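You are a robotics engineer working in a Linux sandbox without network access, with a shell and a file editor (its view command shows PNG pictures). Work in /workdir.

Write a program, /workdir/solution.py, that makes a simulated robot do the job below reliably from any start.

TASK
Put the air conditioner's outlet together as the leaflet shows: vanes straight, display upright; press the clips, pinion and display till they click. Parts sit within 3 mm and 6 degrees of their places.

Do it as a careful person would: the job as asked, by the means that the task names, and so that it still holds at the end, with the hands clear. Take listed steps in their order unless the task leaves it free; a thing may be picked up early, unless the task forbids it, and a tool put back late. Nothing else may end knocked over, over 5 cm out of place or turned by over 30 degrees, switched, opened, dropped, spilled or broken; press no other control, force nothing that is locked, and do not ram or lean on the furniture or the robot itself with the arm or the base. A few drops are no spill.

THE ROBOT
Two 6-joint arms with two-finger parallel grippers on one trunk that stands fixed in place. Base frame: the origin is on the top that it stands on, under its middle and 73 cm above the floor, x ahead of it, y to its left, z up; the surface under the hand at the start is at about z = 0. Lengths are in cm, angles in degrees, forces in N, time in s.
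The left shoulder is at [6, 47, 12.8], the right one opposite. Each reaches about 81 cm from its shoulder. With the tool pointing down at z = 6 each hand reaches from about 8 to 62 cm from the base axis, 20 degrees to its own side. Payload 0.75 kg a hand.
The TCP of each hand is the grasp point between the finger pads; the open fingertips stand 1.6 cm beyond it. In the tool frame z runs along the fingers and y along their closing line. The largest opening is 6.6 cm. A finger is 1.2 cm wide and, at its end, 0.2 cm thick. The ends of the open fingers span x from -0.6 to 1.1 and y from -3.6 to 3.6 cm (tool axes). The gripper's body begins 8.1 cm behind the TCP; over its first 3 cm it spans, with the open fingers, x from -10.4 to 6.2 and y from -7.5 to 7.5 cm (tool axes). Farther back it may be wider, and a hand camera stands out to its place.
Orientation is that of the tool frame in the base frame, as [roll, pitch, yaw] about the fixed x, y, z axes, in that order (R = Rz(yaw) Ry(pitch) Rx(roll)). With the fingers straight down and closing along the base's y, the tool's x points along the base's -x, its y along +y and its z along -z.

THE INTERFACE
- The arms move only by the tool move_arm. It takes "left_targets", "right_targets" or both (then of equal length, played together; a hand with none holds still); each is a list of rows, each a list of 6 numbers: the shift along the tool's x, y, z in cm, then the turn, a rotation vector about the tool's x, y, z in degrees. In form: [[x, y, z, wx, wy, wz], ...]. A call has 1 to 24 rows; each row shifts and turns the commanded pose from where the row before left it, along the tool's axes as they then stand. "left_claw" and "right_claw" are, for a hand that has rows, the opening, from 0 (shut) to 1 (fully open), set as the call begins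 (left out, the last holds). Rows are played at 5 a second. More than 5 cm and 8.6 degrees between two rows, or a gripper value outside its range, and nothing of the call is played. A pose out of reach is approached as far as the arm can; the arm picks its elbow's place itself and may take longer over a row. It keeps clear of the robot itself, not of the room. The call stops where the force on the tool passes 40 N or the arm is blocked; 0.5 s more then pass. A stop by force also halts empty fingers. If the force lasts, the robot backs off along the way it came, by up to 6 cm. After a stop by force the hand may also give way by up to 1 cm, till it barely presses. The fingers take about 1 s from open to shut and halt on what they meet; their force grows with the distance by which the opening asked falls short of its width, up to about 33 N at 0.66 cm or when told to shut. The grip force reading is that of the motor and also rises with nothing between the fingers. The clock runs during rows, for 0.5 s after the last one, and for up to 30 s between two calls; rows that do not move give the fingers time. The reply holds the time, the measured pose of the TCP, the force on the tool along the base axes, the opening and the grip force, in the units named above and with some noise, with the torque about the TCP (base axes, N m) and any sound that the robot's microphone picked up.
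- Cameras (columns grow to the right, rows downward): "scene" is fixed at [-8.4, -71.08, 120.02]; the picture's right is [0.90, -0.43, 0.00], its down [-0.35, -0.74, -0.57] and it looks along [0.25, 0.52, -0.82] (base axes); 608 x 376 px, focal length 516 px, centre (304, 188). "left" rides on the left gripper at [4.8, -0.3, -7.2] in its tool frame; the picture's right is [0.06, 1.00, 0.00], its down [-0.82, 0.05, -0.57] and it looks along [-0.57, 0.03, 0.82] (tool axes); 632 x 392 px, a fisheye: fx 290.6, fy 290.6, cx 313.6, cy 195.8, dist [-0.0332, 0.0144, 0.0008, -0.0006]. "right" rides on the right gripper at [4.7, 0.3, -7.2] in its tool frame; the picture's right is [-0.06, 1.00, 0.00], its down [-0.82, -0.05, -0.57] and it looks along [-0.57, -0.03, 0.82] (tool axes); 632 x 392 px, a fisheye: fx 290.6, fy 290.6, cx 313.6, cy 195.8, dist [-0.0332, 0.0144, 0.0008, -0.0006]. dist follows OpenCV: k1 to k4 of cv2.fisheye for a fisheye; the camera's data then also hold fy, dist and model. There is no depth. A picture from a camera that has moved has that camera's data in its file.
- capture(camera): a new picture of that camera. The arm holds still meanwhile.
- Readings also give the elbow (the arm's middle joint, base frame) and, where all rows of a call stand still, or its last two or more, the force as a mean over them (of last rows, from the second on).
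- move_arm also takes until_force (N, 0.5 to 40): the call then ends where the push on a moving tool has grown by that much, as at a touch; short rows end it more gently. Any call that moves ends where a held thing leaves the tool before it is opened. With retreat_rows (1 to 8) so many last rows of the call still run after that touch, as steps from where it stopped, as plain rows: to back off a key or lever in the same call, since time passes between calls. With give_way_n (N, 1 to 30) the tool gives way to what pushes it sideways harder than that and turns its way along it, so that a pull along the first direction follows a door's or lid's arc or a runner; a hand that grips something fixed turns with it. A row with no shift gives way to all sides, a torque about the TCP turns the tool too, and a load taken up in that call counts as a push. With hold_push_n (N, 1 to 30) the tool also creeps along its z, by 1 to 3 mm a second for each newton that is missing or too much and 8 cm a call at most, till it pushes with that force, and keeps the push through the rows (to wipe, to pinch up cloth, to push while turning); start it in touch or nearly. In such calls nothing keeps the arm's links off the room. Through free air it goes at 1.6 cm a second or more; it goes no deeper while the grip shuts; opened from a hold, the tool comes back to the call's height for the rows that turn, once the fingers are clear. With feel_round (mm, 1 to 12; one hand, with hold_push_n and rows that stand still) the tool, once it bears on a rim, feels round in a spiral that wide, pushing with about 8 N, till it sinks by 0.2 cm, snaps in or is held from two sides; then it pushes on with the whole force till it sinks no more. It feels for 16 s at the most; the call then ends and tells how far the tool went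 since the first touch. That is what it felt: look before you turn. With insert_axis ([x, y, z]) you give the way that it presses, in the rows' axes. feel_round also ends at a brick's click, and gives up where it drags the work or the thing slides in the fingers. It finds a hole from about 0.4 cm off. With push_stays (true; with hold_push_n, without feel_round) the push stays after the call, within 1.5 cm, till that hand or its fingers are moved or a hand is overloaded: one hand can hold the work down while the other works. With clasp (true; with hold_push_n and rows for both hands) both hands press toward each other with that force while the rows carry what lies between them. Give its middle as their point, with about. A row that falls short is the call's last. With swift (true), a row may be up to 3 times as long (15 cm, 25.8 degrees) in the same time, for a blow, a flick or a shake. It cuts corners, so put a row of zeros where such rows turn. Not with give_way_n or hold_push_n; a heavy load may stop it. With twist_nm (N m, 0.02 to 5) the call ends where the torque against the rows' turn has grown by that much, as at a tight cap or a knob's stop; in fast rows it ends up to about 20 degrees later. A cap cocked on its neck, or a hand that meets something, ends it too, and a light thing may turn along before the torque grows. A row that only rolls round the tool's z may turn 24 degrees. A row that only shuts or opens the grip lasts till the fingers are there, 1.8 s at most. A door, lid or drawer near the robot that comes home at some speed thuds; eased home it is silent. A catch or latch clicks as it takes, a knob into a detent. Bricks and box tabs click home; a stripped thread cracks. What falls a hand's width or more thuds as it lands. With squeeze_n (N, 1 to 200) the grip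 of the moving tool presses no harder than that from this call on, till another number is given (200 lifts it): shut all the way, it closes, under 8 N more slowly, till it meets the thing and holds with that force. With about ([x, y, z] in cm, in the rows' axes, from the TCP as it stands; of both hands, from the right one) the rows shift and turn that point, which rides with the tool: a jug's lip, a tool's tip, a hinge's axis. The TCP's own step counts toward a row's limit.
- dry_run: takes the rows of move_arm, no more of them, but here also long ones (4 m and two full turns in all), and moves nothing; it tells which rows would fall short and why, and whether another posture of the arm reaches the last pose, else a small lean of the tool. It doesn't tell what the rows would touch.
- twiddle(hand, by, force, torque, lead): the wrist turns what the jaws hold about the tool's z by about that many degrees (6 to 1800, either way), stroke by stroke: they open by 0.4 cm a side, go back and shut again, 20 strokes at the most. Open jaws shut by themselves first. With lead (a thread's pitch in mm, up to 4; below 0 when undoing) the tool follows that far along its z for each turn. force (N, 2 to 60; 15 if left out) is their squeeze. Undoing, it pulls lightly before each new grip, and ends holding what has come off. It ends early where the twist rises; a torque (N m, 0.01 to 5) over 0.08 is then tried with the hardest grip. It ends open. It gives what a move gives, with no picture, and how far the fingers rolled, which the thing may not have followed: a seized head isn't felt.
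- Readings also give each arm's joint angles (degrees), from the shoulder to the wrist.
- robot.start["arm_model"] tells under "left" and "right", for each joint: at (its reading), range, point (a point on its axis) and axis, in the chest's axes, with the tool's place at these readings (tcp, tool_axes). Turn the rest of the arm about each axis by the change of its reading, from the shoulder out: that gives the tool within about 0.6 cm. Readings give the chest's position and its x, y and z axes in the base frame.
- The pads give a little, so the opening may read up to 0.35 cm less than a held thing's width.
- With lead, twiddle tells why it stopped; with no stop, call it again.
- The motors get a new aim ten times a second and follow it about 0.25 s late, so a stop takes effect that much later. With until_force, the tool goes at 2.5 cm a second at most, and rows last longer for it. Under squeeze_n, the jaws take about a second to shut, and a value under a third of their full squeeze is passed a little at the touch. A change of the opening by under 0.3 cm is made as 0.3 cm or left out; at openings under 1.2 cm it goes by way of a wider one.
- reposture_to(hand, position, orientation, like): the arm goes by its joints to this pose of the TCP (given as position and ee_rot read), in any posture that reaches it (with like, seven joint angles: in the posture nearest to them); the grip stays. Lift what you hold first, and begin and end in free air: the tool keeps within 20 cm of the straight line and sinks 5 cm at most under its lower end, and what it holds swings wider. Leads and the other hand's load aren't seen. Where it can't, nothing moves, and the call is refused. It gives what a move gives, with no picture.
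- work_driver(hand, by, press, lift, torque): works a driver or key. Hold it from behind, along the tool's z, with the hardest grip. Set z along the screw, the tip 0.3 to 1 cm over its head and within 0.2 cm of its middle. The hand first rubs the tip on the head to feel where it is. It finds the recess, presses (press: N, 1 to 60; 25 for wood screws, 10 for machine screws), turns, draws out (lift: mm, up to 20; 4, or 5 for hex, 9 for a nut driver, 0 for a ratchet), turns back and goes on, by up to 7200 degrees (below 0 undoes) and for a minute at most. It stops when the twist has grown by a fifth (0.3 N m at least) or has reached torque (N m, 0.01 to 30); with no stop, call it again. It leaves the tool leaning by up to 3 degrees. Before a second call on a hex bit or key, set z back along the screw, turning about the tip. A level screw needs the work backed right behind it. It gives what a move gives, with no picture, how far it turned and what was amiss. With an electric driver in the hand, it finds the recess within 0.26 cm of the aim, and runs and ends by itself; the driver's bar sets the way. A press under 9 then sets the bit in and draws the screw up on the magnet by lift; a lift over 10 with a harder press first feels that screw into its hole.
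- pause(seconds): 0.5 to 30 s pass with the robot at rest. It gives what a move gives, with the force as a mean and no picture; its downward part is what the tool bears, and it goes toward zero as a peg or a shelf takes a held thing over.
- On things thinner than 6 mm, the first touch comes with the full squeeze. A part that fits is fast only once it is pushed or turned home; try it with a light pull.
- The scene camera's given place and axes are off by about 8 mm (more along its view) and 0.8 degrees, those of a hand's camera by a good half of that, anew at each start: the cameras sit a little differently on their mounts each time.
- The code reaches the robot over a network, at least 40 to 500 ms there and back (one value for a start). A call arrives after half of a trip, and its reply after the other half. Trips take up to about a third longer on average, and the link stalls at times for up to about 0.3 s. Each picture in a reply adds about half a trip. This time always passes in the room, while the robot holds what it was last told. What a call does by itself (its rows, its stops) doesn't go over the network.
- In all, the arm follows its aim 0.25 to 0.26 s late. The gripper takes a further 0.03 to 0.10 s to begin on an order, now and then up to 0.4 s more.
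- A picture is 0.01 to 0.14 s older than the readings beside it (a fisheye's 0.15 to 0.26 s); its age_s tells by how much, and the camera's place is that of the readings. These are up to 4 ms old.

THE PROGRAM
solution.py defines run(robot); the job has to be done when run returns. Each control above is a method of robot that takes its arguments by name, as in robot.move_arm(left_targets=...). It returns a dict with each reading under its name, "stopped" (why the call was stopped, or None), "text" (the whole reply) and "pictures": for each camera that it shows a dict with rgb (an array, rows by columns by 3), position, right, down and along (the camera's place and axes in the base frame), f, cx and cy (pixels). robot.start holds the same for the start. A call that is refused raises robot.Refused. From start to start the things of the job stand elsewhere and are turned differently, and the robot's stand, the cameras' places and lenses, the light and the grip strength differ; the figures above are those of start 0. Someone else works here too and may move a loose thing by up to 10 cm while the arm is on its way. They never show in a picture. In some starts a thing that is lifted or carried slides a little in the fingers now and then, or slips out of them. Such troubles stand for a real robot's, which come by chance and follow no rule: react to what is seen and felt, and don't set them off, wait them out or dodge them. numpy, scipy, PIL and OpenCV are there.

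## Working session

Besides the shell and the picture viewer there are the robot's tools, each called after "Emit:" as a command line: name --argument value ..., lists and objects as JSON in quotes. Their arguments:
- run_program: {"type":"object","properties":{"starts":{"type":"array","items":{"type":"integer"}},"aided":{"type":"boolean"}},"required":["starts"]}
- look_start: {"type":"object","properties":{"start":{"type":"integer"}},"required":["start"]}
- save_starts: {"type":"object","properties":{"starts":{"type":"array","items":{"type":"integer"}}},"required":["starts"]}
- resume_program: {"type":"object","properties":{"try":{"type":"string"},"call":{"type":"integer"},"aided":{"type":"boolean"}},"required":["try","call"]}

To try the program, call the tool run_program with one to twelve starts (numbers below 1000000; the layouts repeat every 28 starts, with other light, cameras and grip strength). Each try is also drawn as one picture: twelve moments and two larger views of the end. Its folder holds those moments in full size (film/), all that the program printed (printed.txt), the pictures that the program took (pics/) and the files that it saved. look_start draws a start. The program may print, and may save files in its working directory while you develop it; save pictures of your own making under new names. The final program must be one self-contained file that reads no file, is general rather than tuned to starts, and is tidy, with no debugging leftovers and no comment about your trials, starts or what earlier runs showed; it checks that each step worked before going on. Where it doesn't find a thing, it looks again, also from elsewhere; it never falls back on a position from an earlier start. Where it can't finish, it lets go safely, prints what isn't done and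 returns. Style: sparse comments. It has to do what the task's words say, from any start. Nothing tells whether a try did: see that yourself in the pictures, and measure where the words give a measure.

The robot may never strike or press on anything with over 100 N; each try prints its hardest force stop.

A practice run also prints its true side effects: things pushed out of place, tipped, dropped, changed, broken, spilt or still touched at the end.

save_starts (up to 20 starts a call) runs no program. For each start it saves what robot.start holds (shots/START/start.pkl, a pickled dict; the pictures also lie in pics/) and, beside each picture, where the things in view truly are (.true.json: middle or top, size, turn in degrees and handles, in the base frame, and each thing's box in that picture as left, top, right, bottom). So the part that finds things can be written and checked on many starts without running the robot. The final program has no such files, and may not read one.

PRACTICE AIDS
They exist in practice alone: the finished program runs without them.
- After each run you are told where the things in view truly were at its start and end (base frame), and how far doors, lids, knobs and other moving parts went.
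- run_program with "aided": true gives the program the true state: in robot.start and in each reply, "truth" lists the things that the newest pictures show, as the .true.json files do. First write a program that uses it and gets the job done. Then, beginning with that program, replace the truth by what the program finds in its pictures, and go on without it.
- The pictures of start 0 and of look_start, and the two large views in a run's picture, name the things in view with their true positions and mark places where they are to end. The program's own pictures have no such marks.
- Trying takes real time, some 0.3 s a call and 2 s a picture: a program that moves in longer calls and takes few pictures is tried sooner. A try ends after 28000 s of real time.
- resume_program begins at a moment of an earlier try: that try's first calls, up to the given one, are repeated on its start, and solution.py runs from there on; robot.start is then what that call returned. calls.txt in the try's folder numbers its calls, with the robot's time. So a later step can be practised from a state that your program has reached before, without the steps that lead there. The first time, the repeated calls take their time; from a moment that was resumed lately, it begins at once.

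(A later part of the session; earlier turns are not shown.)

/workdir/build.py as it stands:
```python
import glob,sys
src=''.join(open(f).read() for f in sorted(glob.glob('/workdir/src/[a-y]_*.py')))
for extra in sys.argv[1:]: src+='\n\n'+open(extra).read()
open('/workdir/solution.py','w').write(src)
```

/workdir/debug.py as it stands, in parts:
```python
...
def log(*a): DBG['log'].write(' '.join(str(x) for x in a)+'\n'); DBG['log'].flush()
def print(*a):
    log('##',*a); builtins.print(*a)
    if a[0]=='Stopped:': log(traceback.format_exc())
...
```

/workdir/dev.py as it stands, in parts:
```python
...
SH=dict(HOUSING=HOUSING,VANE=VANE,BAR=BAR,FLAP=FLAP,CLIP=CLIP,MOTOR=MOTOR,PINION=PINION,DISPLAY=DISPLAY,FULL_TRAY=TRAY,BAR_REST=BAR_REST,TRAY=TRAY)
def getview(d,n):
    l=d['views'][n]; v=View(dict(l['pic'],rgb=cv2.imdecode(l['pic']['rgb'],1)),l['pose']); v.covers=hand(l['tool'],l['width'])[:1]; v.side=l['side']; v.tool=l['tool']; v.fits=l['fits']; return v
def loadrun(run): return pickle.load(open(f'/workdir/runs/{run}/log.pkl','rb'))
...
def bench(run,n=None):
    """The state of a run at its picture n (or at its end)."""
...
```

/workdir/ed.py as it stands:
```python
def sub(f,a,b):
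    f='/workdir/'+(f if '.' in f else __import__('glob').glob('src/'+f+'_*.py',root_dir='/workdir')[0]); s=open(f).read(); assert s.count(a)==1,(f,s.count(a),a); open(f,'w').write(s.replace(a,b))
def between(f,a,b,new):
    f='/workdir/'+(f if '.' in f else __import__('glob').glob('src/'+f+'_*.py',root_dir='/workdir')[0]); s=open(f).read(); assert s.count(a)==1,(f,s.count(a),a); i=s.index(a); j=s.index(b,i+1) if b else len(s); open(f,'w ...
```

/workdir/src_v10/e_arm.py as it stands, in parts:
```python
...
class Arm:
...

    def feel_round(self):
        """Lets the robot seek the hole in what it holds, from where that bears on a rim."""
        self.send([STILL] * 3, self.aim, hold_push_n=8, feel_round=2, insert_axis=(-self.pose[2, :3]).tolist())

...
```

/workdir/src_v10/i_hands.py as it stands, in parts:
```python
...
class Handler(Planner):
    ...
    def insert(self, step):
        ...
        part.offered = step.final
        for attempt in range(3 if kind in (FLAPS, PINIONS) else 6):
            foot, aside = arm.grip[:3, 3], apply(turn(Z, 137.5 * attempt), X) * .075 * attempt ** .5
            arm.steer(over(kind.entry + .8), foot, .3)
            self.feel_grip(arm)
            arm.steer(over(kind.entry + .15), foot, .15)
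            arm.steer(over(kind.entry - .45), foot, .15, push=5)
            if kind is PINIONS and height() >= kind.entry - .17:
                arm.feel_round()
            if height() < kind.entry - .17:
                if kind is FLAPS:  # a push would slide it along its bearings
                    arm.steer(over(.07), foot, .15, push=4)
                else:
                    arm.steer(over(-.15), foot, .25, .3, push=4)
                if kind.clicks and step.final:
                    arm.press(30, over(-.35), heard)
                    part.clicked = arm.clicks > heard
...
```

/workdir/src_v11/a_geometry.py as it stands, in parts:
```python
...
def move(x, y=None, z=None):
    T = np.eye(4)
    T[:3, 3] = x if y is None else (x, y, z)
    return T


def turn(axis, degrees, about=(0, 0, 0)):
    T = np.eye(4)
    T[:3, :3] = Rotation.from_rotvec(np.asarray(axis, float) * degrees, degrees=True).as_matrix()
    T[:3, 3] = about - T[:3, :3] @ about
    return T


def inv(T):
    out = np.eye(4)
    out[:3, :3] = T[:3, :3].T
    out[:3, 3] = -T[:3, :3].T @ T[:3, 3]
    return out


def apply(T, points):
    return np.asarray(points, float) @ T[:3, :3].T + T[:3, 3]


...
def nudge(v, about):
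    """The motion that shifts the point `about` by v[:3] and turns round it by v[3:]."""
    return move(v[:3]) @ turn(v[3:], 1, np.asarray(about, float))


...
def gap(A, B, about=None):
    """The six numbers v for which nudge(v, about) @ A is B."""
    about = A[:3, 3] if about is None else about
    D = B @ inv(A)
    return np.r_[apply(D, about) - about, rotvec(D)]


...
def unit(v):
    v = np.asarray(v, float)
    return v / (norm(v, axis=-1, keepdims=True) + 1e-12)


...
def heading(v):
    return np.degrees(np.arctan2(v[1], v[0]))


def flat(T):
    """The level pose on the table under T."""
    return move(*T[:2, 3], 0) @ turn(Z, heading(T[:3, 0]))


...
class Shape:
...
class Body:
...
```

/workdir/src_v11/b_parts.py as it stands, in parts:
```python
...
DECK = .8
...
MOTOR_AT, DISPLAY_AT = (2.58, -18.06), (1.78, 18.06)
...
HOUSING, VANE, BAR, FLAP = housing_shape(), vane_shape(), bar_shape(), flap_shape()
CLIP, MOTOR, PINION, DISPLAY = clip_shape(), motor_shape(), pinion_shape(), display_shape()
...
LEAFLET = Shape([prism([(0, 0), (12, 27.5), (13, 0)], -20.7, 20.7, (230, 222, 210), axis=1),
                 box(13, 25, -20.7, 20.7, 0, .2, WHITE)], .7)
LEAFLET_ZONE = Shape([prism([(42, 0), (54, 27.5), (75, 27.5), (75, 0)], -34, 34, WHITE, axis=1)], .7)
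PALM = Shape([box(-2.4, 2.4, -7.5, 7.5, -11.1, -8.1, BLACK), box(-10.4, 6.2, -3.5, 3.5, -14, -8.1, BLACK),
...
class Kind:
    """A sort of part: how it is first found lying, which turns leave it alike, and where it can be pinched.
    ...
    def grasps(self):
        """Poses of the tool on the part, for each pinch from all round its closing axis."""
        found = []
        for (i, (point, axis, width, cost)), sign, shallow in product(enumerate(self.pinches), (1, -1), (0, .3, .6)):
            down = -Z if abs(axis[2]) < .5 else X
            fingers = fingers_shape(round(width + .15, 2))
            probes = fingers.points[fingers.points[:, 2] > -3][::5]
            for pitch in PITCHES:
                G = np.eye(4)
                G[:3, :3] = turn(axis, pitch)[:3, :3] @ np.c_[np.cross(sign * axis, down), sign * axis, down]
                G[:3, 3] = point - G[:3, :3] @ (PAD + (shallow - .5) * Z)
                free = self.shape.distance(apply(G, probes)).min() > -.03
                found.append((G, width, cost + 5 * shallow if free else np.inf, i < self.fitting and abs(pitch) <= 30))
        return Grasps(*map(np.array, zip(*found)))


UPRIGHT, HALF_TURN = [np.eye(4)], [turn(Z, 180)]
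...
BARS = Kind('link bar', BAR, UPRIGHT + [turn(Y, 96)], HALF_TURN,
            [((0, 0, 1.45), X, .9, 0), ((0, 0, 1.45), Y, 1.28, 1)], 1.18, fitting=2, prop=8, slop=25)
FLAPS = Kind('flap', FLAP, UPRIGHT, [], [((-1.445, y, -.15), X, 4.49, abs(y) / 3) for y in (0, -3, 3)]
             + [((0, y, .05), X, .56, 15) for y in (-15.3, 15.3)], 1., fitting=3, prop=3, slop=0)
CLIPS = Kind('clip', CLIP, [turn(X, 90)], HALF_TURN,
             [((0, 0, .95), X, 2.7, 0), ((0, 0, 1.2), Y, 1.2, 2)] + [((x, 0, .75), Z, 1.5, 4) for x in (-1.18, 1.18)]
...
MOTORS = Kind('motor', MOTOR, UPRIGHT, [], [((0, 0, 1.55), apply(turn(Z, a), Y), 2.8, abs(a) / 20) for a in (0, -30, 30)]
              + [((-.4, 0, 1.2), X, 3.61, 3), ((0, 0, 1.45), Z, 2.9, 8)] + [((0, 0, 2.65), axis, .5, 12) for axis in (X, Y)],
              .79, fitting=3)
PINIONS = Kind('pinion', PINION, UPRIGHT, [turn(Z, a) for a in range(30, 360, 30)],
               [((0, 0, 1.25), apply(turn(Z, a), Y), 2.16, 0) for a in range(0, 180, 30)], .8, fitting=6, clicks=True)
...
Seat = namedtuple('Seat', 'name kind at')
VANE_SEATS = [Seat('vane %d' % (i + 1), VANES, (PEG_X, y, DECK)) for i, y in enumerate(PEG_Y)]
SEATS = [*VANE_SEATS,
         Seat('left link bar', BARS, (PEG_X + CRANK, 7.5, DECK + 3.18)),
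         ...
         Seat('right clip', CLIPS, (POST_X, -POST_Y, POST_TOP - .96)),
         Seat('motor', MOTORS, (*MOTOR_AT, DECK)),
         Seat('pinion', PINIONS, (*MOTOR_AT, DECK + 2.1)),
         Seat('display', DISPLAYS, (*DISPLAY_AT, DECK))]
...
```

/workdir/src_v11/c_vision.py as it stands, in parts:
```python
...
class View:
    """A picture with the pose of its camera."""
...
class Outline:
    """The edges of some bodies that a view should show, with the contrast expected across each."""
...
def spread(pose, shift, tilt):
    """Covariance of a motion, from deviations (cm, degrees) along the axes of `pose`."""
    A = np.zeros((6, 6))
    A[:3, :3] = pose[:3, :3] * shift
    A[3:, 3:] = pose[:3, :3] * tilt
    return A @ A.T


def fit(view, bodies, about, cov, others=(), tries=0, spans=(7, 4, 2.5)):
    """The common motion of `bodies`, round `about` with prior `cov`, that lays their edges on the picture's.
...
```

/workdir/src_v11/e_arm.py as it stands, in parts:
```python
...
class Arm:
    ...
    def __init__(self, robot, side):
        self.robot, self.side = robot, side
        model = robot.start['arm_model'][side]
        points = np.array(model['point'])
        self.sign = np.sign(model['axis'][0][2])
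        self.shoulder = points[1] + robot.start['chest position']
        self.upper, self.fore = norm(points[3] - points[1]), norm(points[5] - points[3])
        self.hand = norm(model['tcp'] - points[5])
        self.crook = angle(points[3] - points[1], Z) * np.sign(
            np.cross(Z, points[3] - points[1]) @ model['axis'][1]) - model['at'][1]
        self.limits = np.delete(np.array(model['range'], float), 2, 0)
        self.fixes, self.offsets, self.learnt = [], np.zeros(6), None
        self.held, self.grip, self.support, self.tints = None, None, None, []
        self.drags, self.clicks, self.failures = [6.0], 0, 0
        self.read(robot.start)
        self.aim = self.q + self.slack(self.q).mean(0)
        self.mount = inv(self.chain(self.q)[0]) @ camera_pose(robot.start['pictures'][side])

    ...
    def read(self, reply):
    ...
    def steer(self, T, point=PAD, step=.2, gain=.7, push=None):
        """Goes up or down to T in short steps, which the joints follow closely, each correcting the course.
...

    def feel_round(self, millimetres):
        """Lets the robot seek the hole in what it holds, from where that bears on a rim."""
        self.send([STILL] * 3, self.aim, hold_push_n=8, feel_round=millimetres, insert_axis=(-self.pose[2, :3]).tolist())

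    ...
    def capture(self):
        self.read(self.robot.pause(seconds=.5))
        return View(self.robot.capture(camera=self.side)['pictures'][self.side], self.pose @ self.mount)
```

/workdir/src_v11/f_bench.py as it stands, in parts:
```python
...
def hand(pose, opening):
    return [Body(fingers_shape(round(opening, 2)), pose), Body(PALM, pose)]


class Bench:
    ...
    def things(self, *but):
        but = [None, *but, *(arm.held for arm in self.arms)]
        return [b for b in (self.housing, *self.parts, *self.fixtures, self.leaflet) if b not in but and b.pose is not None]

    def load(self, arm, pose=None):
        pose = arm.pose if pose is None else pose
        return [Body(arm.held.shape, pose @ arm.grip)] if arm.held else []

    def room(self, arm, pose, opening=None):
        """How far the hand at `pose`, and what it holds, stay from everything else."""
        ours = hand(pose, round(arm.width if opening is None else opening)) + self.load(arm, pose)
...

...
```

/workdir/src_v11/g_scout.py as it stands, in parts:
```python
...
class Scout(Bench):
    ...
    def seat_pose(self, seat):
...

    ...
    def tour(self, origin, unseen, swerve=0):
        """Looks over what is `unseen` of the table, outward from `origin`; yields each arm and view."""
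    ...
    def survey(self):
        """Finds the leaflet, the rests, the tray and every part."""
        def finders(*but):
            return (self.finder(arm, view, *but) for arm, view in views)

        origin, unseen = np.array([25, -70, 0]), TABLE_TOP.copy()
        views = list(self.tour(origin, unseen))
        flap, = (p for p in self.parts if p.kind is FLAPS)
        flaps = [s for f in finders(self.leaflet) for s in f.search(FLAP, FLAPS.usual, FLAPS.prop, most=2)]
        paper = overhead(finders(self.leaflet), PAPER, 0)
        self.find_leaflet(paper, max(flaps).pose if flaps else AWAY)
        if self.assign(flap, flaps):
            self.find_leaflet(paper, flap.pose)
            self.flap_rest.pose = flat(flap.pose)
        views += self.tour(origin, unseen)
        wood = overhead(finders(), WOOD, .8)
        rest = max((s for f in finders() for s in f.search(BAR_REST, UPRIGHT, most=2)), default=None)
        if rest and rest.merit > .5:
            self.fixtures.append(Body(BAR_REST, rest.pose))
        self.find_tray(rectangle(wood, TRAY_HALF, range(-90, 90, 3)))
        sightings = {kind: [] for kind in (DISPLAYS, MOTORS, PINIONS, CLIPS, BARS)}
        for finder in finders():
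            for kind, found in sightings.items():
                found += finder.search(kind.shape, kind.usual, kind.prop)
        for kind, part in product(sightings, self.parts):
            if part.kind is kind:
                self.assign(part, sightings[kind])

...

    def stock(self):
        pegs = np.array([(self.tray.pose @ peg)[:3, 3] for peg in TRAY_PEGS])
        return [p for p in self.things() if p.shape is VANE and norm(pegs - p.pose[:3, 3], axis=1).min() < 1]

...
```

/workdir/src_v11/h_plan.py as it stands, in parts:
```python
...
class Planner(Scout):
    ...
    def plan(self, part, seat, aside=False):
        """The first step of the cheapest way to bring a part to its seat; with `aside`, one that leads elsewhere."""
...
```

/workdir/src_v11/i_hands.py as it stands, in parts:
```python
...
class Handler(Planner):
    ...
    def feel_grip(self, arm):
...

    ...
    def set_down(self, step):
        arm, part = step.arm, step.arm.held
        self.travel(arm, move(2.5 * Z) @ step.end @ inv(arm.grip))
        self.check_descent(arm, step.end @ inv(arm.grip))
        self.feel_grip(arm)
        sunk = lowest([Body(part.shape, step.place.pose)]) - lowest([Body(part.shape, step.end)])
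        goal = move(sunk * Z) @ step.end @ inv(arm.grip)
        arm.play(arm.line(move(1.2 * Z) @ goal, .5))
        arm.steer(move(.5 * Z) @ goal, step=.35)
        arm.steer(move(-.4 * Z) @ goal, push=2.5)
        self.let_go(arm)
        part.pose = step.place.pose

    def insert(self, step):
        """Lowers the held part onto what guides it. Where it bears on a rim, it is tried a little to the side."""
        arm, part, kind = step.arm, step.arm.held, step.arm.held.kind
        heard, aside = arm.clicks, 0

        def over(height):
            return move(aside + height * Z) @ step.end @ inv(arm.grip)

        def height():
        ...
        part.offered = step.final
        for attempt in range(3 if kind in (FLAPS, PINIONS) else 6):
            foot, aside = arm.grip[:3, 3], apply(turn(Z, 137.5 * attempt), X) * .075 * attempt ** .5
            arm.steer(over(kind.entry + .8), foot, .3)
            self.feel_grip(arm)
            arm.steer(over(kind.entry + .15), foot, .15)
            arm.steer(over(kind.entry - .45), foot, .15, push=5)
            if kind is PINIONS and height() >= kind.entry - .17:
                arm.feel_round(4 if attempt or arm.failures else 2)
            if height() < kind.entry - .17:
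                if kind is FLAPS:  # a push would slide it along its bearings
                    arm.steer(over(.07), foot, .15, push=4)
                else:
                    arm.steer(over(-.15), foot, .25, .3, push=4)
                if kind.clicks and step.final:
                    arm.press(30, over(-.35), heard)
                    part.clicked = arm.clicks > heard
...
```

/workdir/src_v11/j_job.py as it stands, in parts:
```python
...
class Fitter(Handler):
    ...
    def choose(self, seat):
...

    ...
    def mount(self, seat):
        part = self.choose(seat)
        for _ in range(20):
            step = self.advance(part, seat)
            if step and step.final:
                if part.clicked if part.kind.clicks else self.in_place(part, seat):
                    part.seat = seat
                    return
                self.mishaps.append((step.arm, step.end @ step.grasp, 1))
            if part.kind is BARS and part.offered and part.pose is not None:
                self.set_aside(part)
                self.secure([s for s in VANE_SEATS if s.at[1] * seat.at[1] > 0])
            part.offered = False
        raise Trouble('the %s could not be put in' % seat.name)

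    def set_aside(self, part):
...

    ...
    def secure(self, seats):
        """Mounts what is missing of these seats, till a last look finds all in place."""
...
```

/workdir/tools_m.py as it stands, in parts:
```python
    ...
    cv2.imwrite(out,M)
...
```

View /workdir/tmp/m.png

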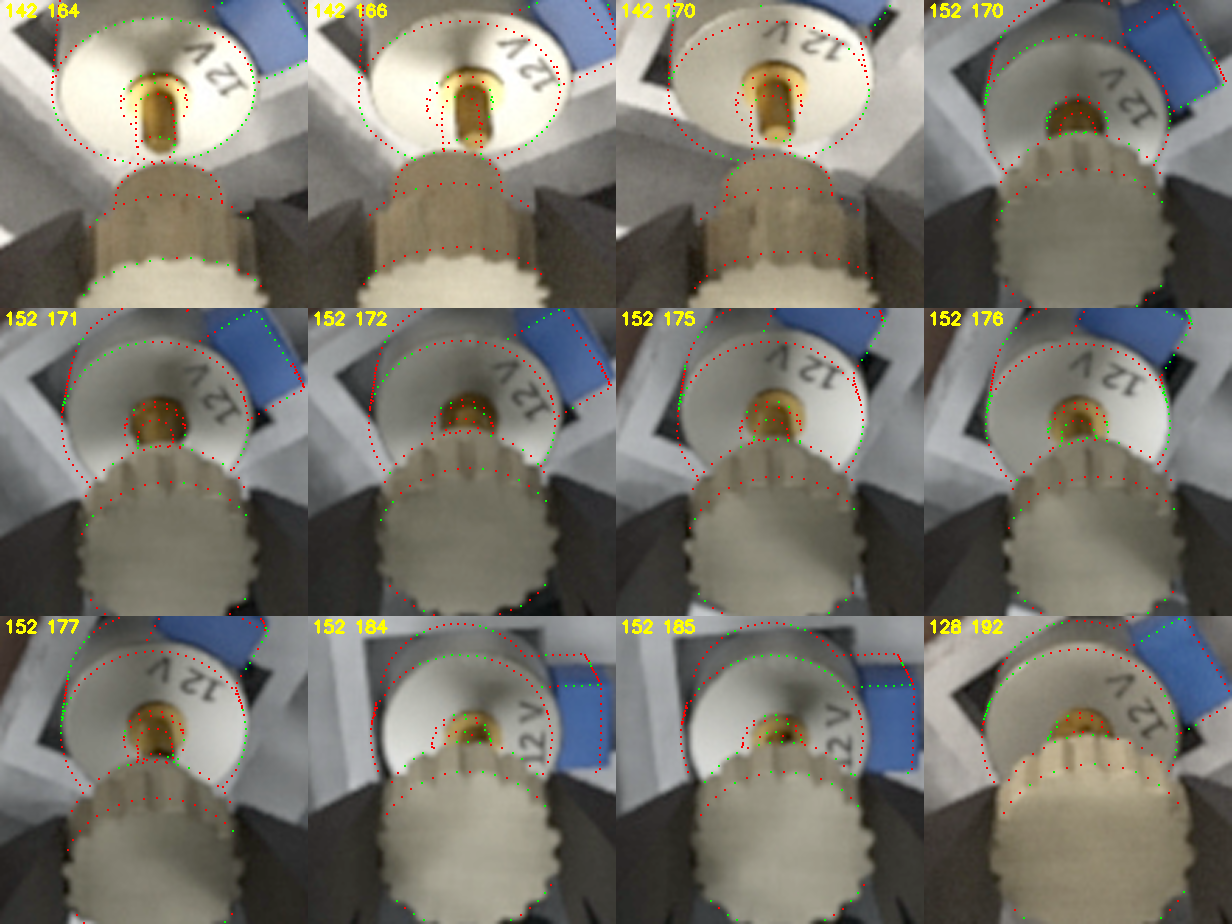

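```bash
cd /workdir && export OMP_NUM_THREADS=1 OPENBLAS_NUM_THREADS=1 && cat > tmp/e1.py <<'EOF'
from ed import *
sub('e', '''    def feel_round(self, millimetres):''', '''    def feel_round(self):''')
sub('e', 'feel_round=millimetres', 'feel_round=2')
sub('i', 'arm.feel_round(4 if attempt or arm.failures else 2)', 'arm.feel_round()')
sub('e', '''        return View(self.robot.capture(camera=self.side)['pictures'][self.side], self.pose @ self.mount)''',
'''        self.view = View(self.robot.capture(camera=self.side)['pictures'][self.side], self.pose @ self.mount)
        return self.view''')
sub('e', '''        self.held, self.grip, self.support, self.tints = None, None, None, []''',
'''        self.held, self.grip, self.support, self.view, self.tints = None, None, None, None, []''')
sub('i', '''    def insert(self, step):''', '''    def shaft_offset(self, arm):
        """How far the motor's shaft stands from the middle of its pocket, in the arm's last picture."""
        view, home = arm.view, self.seat_pose(MOTOR_SEAT)
        view.covers = hand(arm.pose, arm.width)[:1] + self.load(arm)
        tip, cov = apply(home, MOTOR.hi * Z), spread(home, [.15, .15, .01], [.3, .3, 2])
        D, support, _ = fit(view, [Body(MOTOR, home)], tip, cov, [self.housing], 2, (4, 2.5))
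        return (apply(D, tip) - tip) * (1, 1, 0) * (support > .4)

    def insert(self, step):''')
sub('i', '''            self.feel_grip(arm)
            arm.steer(over(kind.entry + .15), foot, .15)
''', '''            self.feel_grip(arm)
            if kind is PINIONS:
                aside = aside + self.shaft_offset(arm)
            arm.steer(over(kind.entry + .15), foot, .15)
''')
sub('b', '''SEATS = [*VANE_SEATS,''', '''MOTOR_SEAT = Seat('motor', MOTORS, (*MOTOR_AT, DECK))
SEATS = [*VANE_SEATS,''')
sub('b', '''         Seat('motor', MOTORS, (*MOTOR_AT, DECK)),
''', '''         MOTOR_SEAT,
''')
sub('j', '''            if part.kind is BARS and part.offered and part.pose is not None:
                self.set_aside(part)
                self.secure([s for s in VANE_SEATS if s.at[1] * seat.at[1] > 0])
''', '''            if bearers and part.offered and part.pose is not None:
                self.set_aside(part)
                self.secure(bearers)
''')
sub('j', '''        part = self.choose(seat)
''', '''        """Puts a part in its seat. After a failed attempt the parts that are to bear it are checked first."""
        part = self.choose(seat)
        bearers = {BARS: VANE_SEATS[:4] if seat.at[1] > 0 else VANE_SEATS[4:], PINIONS: [MOTOR_SEAT]}.get(seat.kind)
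''')
sub('b', '''LEAFLET_ZONE = ''', '''LEAFLET_FOOT = Shape(LEAFLET.solids[:1], .2)
LEAFLET_FOOT.outer &= LEAFLET_FOOT.points[:, 0] < 3
LEAFLET_ZONE = ''')
EOF
PYTHONPATH=$PYTHONPATH:/workdir python3 tmp/e1.py && cat > tmp/t1.py <<'EOF'
exec(open('dev.py').read())
for f in sorted(glob.glob('runs/03[67]_*/log.pkl')+glob.glob('runs/041_*/log.pkl')):
    run=f.split('/')[1]; d=loadrun(run); L=d['leaflet']
    R=next(T for k,T in d['fixtures'][3:] if k not in SH)
    out=[]; t=time.time()
    for n in range(26,48):
        v=getview(d,n); l=d['views'][n]
        if any(x[0]=='VANE' for x in l['fits']): break
        others=[Body(HOUSING,d['H']),Body(FLAP,R@move(0,0,1.45))]
        k=len(Outline(v,[Body(LEAFLET_FOOT,L)],others))
        if k<40: continue
        D,s,_=fit(v,[Body(LEAFLET_FOOT,L)],L[:3,3],spread(L,[1.3,1,.05],[.1,.3,1.5]),others,4)
        g=gap(L,D@L); out.append('%d:%.2f %.1f,%.1f,%.0f'%(k,s,g[0],g[1],g[5]))
    print(run[:3],run[9:],' | '.join(out),'%.1fs'%(time.time()-t))
EOF
python3 tmp/t1.py
```

```text
036 110 84:0.96 0.7,1.0,1 | 48:0.94 0.4,-0.0,1 | 81:0.94 0.2,-0.0,1 | 41:0.69 0.7,0.0,1 | 41:0.74 0.4,-0.5,0 | 43:0.88 -0.1,0.2,1 | 76:0.95 0.5,0.9,1 | 49:0.82 -0.0,-0.1,1 | 104:0.88 0.3,-0.0,1 | 44:0.88 0.6,0.8,1 | 42:0.98 1.0,-0.3,0 | 107:0.88 0.1,0.5,1 0.8s
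036 128 89:0.99 0.2,0.6,-0 | 77:0.93 0.0,-0.2,-0 | 65:0.95 0.2,-0.3,-0 | 108:0.92 -0.2,0.4,-0 | 77:0.97 0.3,0.6,0 | 53:0.82 0.0,0.5,-0 | 59:0.78 -0.3,-0.1,-0 | 89:0.99 0.2,-0.4,-0 | 110:0.87 0.1,-0.1,-0 | 87:0.95 0.1,0.6,-0 | 43:1.00 0.3,-0.4,0 0.7s
036 138 78:0.96 0.7,1.0,1 | 72:0.86 0.5,-0.1,1 | 62:0.95 0.6,0.9,1 | 90:0.87 0.5,-0.1,1 | 55:0.83 0.0,-0.2,1 | 40:0.87 0.3,-0.3,1 | 110:0.90 0.5,-0.5,1 | 44:0.93 0.7,-0.2,0 | 110:0.77 0.7,-0.1,1 0.5s
036 139 66:0.98 0.8,0.4,0 | 42:0.71 0.1,-0.2,0 | 57:0.84 0.6,-0.5,0 | 44:1.00 0.8,0.0,0 | 110:0.82 0.7,0.2,-0 | 41:0.86 0.9,-0.1,-0 | 46:0.92 0.9,-0.5,0 | 87:0.89 0.2,0.2,0 | 54:0.98 0.9,0.7,0 | 85:0.86 0.7,0.3,0 | 104:0.87 0.7,-0.5,-0 | 90:0.98 0.8,-0.5,-0 | 58:0.97 0.3,0.1,0 0.7s
036 140 67:0.98 0.8,0.4,0 | 65:0.93 0.5,0.4,-0 | 110:0.90 0.7,-1.1,0 | 48:0.96 0.9,-0.3,-0 | 54:0.77 0.1,0.2,0 | 59:0.98 0.9,0.5,0 | 68:0.88 0.2,-0.5,0 | 98:0.87 0.5,0.3,0 | 70:0.93 0.3,0.1,0 | 77:0.97 0.8,-0.9,-0 0.6s
036 141 86:0.98 0.8,0.5,0 | 55:0.93 0.6,-0.3,0 | 41:1.00 0.9,0.2,-0 | 76:0.97 0.9,0.6,0 | 97:0.93 0.7,0.6,0 | 88:0.87 0.7,0.2,-0 | 46:1.00 0.8,-0.7,-0 | 56:0.81 0.2,-0.0,0 | 110:0.86 0.8,-0.3,0 0.5s
036 142 74:0.93 0.8,0.7,-0 | 66:0.93 0.6,-0.2,-0 | 67:0.92 0.8,0.6,0 | 96:0.86 0.6,-0.3,-0 | 91:0.91 0.3,-0.5,-1 | 60:0.89 0.2,0.5,-0 | 67:0.88 0.2,-0.2,-0 | 110:0.83 0.7,-0.0,-0 0.5s
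036 143 41:0.74 -0.1,-0.0,-0 | 76:0.97 0.4,-0.2,-1 | 44:0.94 0.5,0.0,-1 | 93:0.86 0.5,-0.3,-1 | 100:0.91 0.5,-0.7,-0 | 64:0.83 0.2,0.5,-1 | 73:0.88 0.1,-0.1,-1 | 110:0.87 0.5,-0.1,-1 0.5s
036 144 76:0.97 0.4,0.1,-0 | 71:0.88 0.2,0.4,-0 | 90:0.85 0.5,0.1,-0 | 53:0.61 0.6,-0.1,-1 | 66:0.98 0.5,0.2,-0 | 75:0.90 0.2,-0.6,-0 | 110:0.85 0.5,-0.0,-0 | 110:0.88 0.4,0.4,-1 | 104:0.87 0.2,-0.4,-0 0.5s
036 145 79:0.87 0.8,-0.2,0 | 43:0.85 0.6,-0.2,0 | 91:0.86 0.9,-0.1,0 | 64:0.89 1.1,-0.7,0 | 79:0.90 0.4,-0.2,0 | 57:0.80 0.5,0.5,0 | 96:0.89 1.0,0.9,0 0.4s
037 128 87:1.00 0.2,0.6,0 | 110:0.86 0.1,-0.1,-0 | 78:0.91 0.1,-0.4,-0 | 78:0.97 0.3,0.7,0 | 74:0.88 0.0,0.6,-0 | 47:0.87 0.4,-0.6,-0 | 47:0.86 0.1,0.4,0 | 67:1.00 0.2,0.6,-0 | 43:1.00 0.3,-0.4,0 | 110:0.89 0.1,0.1,-0 0.6s
037 144 76:0.97 0.4,0.2,-0 | 85:0.95 0.4,-0.0,-0 | 98:0.86 0.4,0.1,-0 | 66:1.00 0.5,0.3,-0 | 61:0.93 0.4,0.0,-0 | 61:0.97 0.7,-0.7,-1 | 66:0.87 0.3,0.4,-1 | 74:0.87 -0.0,0.5,-0 0.5s
037 146 88:0.99 0.8,0.5,0 | 110:0.87 0.6,0.4,0 | 97:0.86 0.6,0.1,1 | 41:1.00 0.8,0.1,0 | 72:0.97 0.9,0.7,0 | 70:0.86 0.5,0.1,1 | 57:0.66 0.7,0.1,0 | 61:0.87 0.2,0.1,1 | 110:0.86 0.8,-0.4,1 | 40:0.97 1.0,-0.6,0 | 103:0.93 0.3,0.1,1 0.7s
037 147 81:0.98 0.7,0.5,0 | 107:0.89 0.5,-0.2,0 | 90:0.87 0.6,-0.6,0 | 69:0.98 0.7,0.5,0 | 68:0.91 0.6,0.3,0 | 41:0.91 0.7,-0.3,0 | 84:0.87 0.1,0.5,0 | 45:1.00 0.8,-0.1,0 | 110:0.88 0.6,-0.2,0 0.5s
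037 148 102:0.85 0.8,0.3,-1 | 83:0.95 0.7,0.6,-1 | 67:0.88 0.9,-0.5,-1 | 42:0.70 0.8,-0.1,-0 | 75:0.98 1.0,0.6,-0 | 44:0.83 0.6,-0.1,-1 | 95:0.86 0.6,0.6,-1 | 82:1.00 0.8,-0.7,-1 0.5s
037 149 60:0.98 0.6,0.4,-1 | 84:0.96 0.5,0.3,-1 | 90:0.86 0.4,0.2,-1 | 41:0.92 0.5,-0.1,-1 | 44:1.00 0.7,0.4,-1 | 59:0.90 0.4,0.1,-1 | 43:0.98 0.5,-1.0,-1 | 45:0.83 0.2,-0.3,-1 | 83:0.86 0.6,-0.5,-1 0.5s
037 150 73:1.00 0.3,0.2,0 | 84:0.96 0.2,0.2,0 | 90:0.85 0.2,-0.1,-0 | 47:0.89 0.7,0.1,-0 | 64:0.98 0.3,0.3,0 | 66:0.83 0.2,-0.3,-0 | 40:1.00 0.4,-1.1,-0 | 79:0.92 0.4,-0.7,0 | 41:0.75 -0.1,-0.1,0 | 110:0.90 0.3,0.4,0 0.6s
037 151 44:0.94 1.0,0.1,0 | 47:0.93 0.4,0.6,1 | 88:0.85 0.3,-0.4,1 | 71:0.96 0.5,-0.8,1 | 40:0.78 0.6,-0.3,0 | 60:0.98 0.5,-0.1,1 | 40:0.98 0.3,0.8,1 | 64:0.85 0.5,0.1,1 | 52:1.00 0.8,-0.7,0 | 91:0.92 0.5,-0.2,1 | 64:1.00 1.0,-0.7,0 | 70:0.88 0.4,0.6,1 | 83:0.96 0.4,0.6,1 0.8s
037 152 78:0.98 0.4,0.6,0 | 107:0.88 0.3,-0.2,0 | 91:0.86 0.3,0.5,0 | 41:1.00 0.5,0.4,0 | 71:0.97 0.4,0.7,0 | 110:0.89 0.4,-0.8,0 | 45:0.84 -0.2,0.3,0 | 110:0.86 0.4,-0.2,0 0.5s
037 153 81:1.00 0.4,0.3,0 | 95:0.87 0.3,-0.6,0 | 73:0.72 0.6,0.2,-0 | 78:1.00 0.5,0.4,0 | 42:0.79 0.1,-0.4,0 | 101:0.86 0.3,0.1,0 | 55:0.92 0.3,-0.5,0 | 85:0.99 0.6,-0.7,-0 0.5s
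041 170 99:0.90 0.9,0.5,-1 | 75:0.95 0.7,0.5,-1 | 41:1.00 0.9,0.2,-1 | 41:0.61 0.2,-0.5,0 | 85:0.94 0.8,0.5,-1 | 42:0.86 0.1,-0.7,-0 | 88:0.88 0.7,0.3,-1 | 102:0.89 0.7,-0.2,-1 | 44:0.92 0.5,-0.8,-1 | 69:0.87 0.2,0.3,-1 | 41:0.96 0.7,-0.3,-1 0.6s
041 171 41:0.84 2.5,0.4,-3 | 51:0.86 2.1,-0.2,-2 | 52:0.89 2.2,0.5,-2 | 48:0.84 2.5,-0.2,-2 0.3s
```

```bash
cd /workdir && export OMP_NUM_THREADS=1 OPENBLAS_NUM_THREADS=1 && cat > tmp/e1.py <<'EOF'
from ed import *
sub('g', '''        views += self.tour(origin, unseen)
''', '''        views += self.tour(origin, unseen)
        self.trace_leaflet([view for _, view in views])
''')
sub('g', '''    def stock(self):''', '''    def trace_leaflet(self, views):
        """Moves the leaflet to just in front of where the pictures show its lower edge."""
        pose, others = self.leaflet.pose, self.things(self.leaflet)
        foot, cov = [Body(LEAFLET_FOOT, pose)], spread(pose, [1.5, 1, .05], [.1, .3, 1.5])
        fits = [fit(view, foot, pose[:3, 3], cov, others, 4) for view in views if len(Outline(view, foot, others)) >= 40]
        found = [gap(pose, D @ pose) for D, support, _ in fits if support > .7]
        if len(found) > 1:
            self.leaflet.pose = flat(nudge(np.median(found, 0), pose[:3, 3]) @ pose) @ move(-.3 * X)

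    def stock(self):''')
EOF
PYTHONPATH=$PYTHONPATH:/workdir python3 tmp/e1.py && cat > tmp/t1.py <<'EOF'
exec(open('dev.py').read())
b,d=bench('041_start171',137)
for p,s in zip(b.parts[:10],SEATS[:10]): p.seat=s
flap=b.parts[10]
b.trace_leaflet([getview(d,n) for n in range(18,42)])
L=b.leaflet.pose.copy(); print(L[:3,3],heading(L[:3,0]),(inv(L)@flap.pose)[:3,3])
for dx in (0,-.3,-.6,-.9,-1.2,-1.5):
    b.leaflet.pose=L@move(dx*X); s=b.plan(flap,SEATS[10]); print(dx,None if s is None else (s.arm.side,s.final,s.grasp[:3,3]), '' if s is None else b.room(s.arm,flap.pose@s.grasp,5.5))
EOF
python3 tmp/t1.py
```

```text
[51.31 -0.09  0.  ] -1.4437106529926373 [-3.51 -0.09  1.34]
0 ('right', np.True_, array([-1.45, -2.89,  1.01])) 0.5698619224772072
-0.3 ('left', np.True_, array([-1.45,  2.99,  1.01])) 0.5577433118673709
-0.6 ('left', np.True_, array([-1.45,  2.99,  1.01])) 0.5577433118673709
-0.9 ('left', np.True_, array([-1.45,  3.55,  1.19])) 0.7446292219742476
-1.2 ('left', np.False_, array([ 0.  , 16.42,  1.39])) -0.6526656603296476
-1.5 None 
```

```bash
cd /workdir && export OMP_NUM_THREADS=1 OPENBLAS_NUM_THREADS=1 && cat > tmp/e1.py <<'EOF'
from ed import *
sub('b', '''FLAPS = Kind('flap', FLAP, UPRIGHT, [], [((-1.445, y, -.15), X, 4.49, abs(y) / 3) for y in (0, -3, 3)]
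             + [((0, y, .05), X, .56, 15) for y in (-15.3, 15.3)], 1., fitting=3, prop=3, slop=0)''',
'''FLAPS = Kind('flap', FLAP, UPRIGHT, [],
             [((-1.445, y, -.15), apply(turn(Y, -a), X), 4.49, a + abs(y) / 3) for a in (0, 10) for y in (0, -3, 3)]
             + [((0, y, .05), X, .56, 15) for y in (-15.3, 15.3)], 1., fitting=6, prop=3, slop=0)''')
sub('b', '''            down = -Z if abs(axis[2]) < .5 else X
''', '''            down = unit(axis[2] * axis - Z) if abs(axis[2]) < .5 else X
''')
EOF
PYTHONPATH=$PYTHONPATH:/workdir python3 tmp/e1.py && cat > tmp/t1.py <<'EOF'
exec(open('dev.py').read())
b,d=bench('041_start171',137)
for p,s in zip(b.parts[:10],SEATS[:10]): p.seat=s
flap=b.parts[10]
b.trace_leaflet([getview(d,n) for n in range(18,42)])
L=b.leaflet.pose.copy(); print(L[:3,3],heading(L[:3,0]),(inv(L)@flap.pose)[:3,3])
for dx in (0,-.6,-.9,-1.2,-1.5,-1.8,-2.1,-2.4):
    b.leaflet.pose=L@move(dx*X); s=b.plan(flap,SEATS[10]); print(dx,None if s is None else (s.arm.side,s.final,s.grasp[:3,3],s.grasp[:3,2]), '' if s is None else b.room(s.arm,flap.pose@s.grasp,5.5))
EOF
python3 tmp/t1.py; cat > tmp/h1.py <<'EOF'
FLAPS.pinches=[(p,a,w,c-10 if 10<=c<15 else 50) for p,a,w,c in FLAPS.pinches]
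def _assemble(self):
    self.secure(SEATS[10:11])
    for seat in SEATS[13:15]: self.mount(seat)
Fitter.assemble=_assemble
def _so(self,arm,f=Handler.shaft_offset):
    r=f(self,arm); log('     shaft',10*r,'%.2f'%arm.view.fits[-1][2]); return r
Handler.shaft_offset=_so
EOF
python3 build.py debug.py tmp/h1.py
```

```text
[51.31 -0.09  0.  ] -1.4437106529926373 [-3.51 -0.09  1.34]
0 ('right', np.True_, array([-1.45, -2.89,  1.01]), array([ 0.  ,  0.17, -0.98])) 0.5698619224777877
-0.6 ('left', np.True_, array([-1.45,  2.99,  1.01]), array([ 0.  , -0.26, -0.97])) 0.5577433118679818
-0.9 ('left', np.True_, array([-1.45,  3.55,  1.19]), array([ 0.  , -0.17, -0.98])) 0.7446292219745492
-1.2 ('right', np.True_, array([-1.65,  0.01,  0.99]), array([ 0.17,  0.26, -0.95])) 0.13425070114896975
-1.5 ('right', np.True_, array([-1.65,  0.01,  0.99]), array([ 0.17,  0.26, -0.95])) 0.13425070114896975
-1.8 ('right', np.True_, array([-1.65,  0.01,  0.99]), array([ 0.17,  0.26, -0.95])) 0.13425070114896975
-2.1 ('left', np.True_, array([-1.65,  2.89,  0.99]), array([ 0.17, -0.17, -0.97])) 0.17869200855367495
-2.4 ('left', np.True_, array([-1.65,  2.89,  0.99]), array([ 0.17, -0.17, -0.97])) 0.003000674810290471
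```

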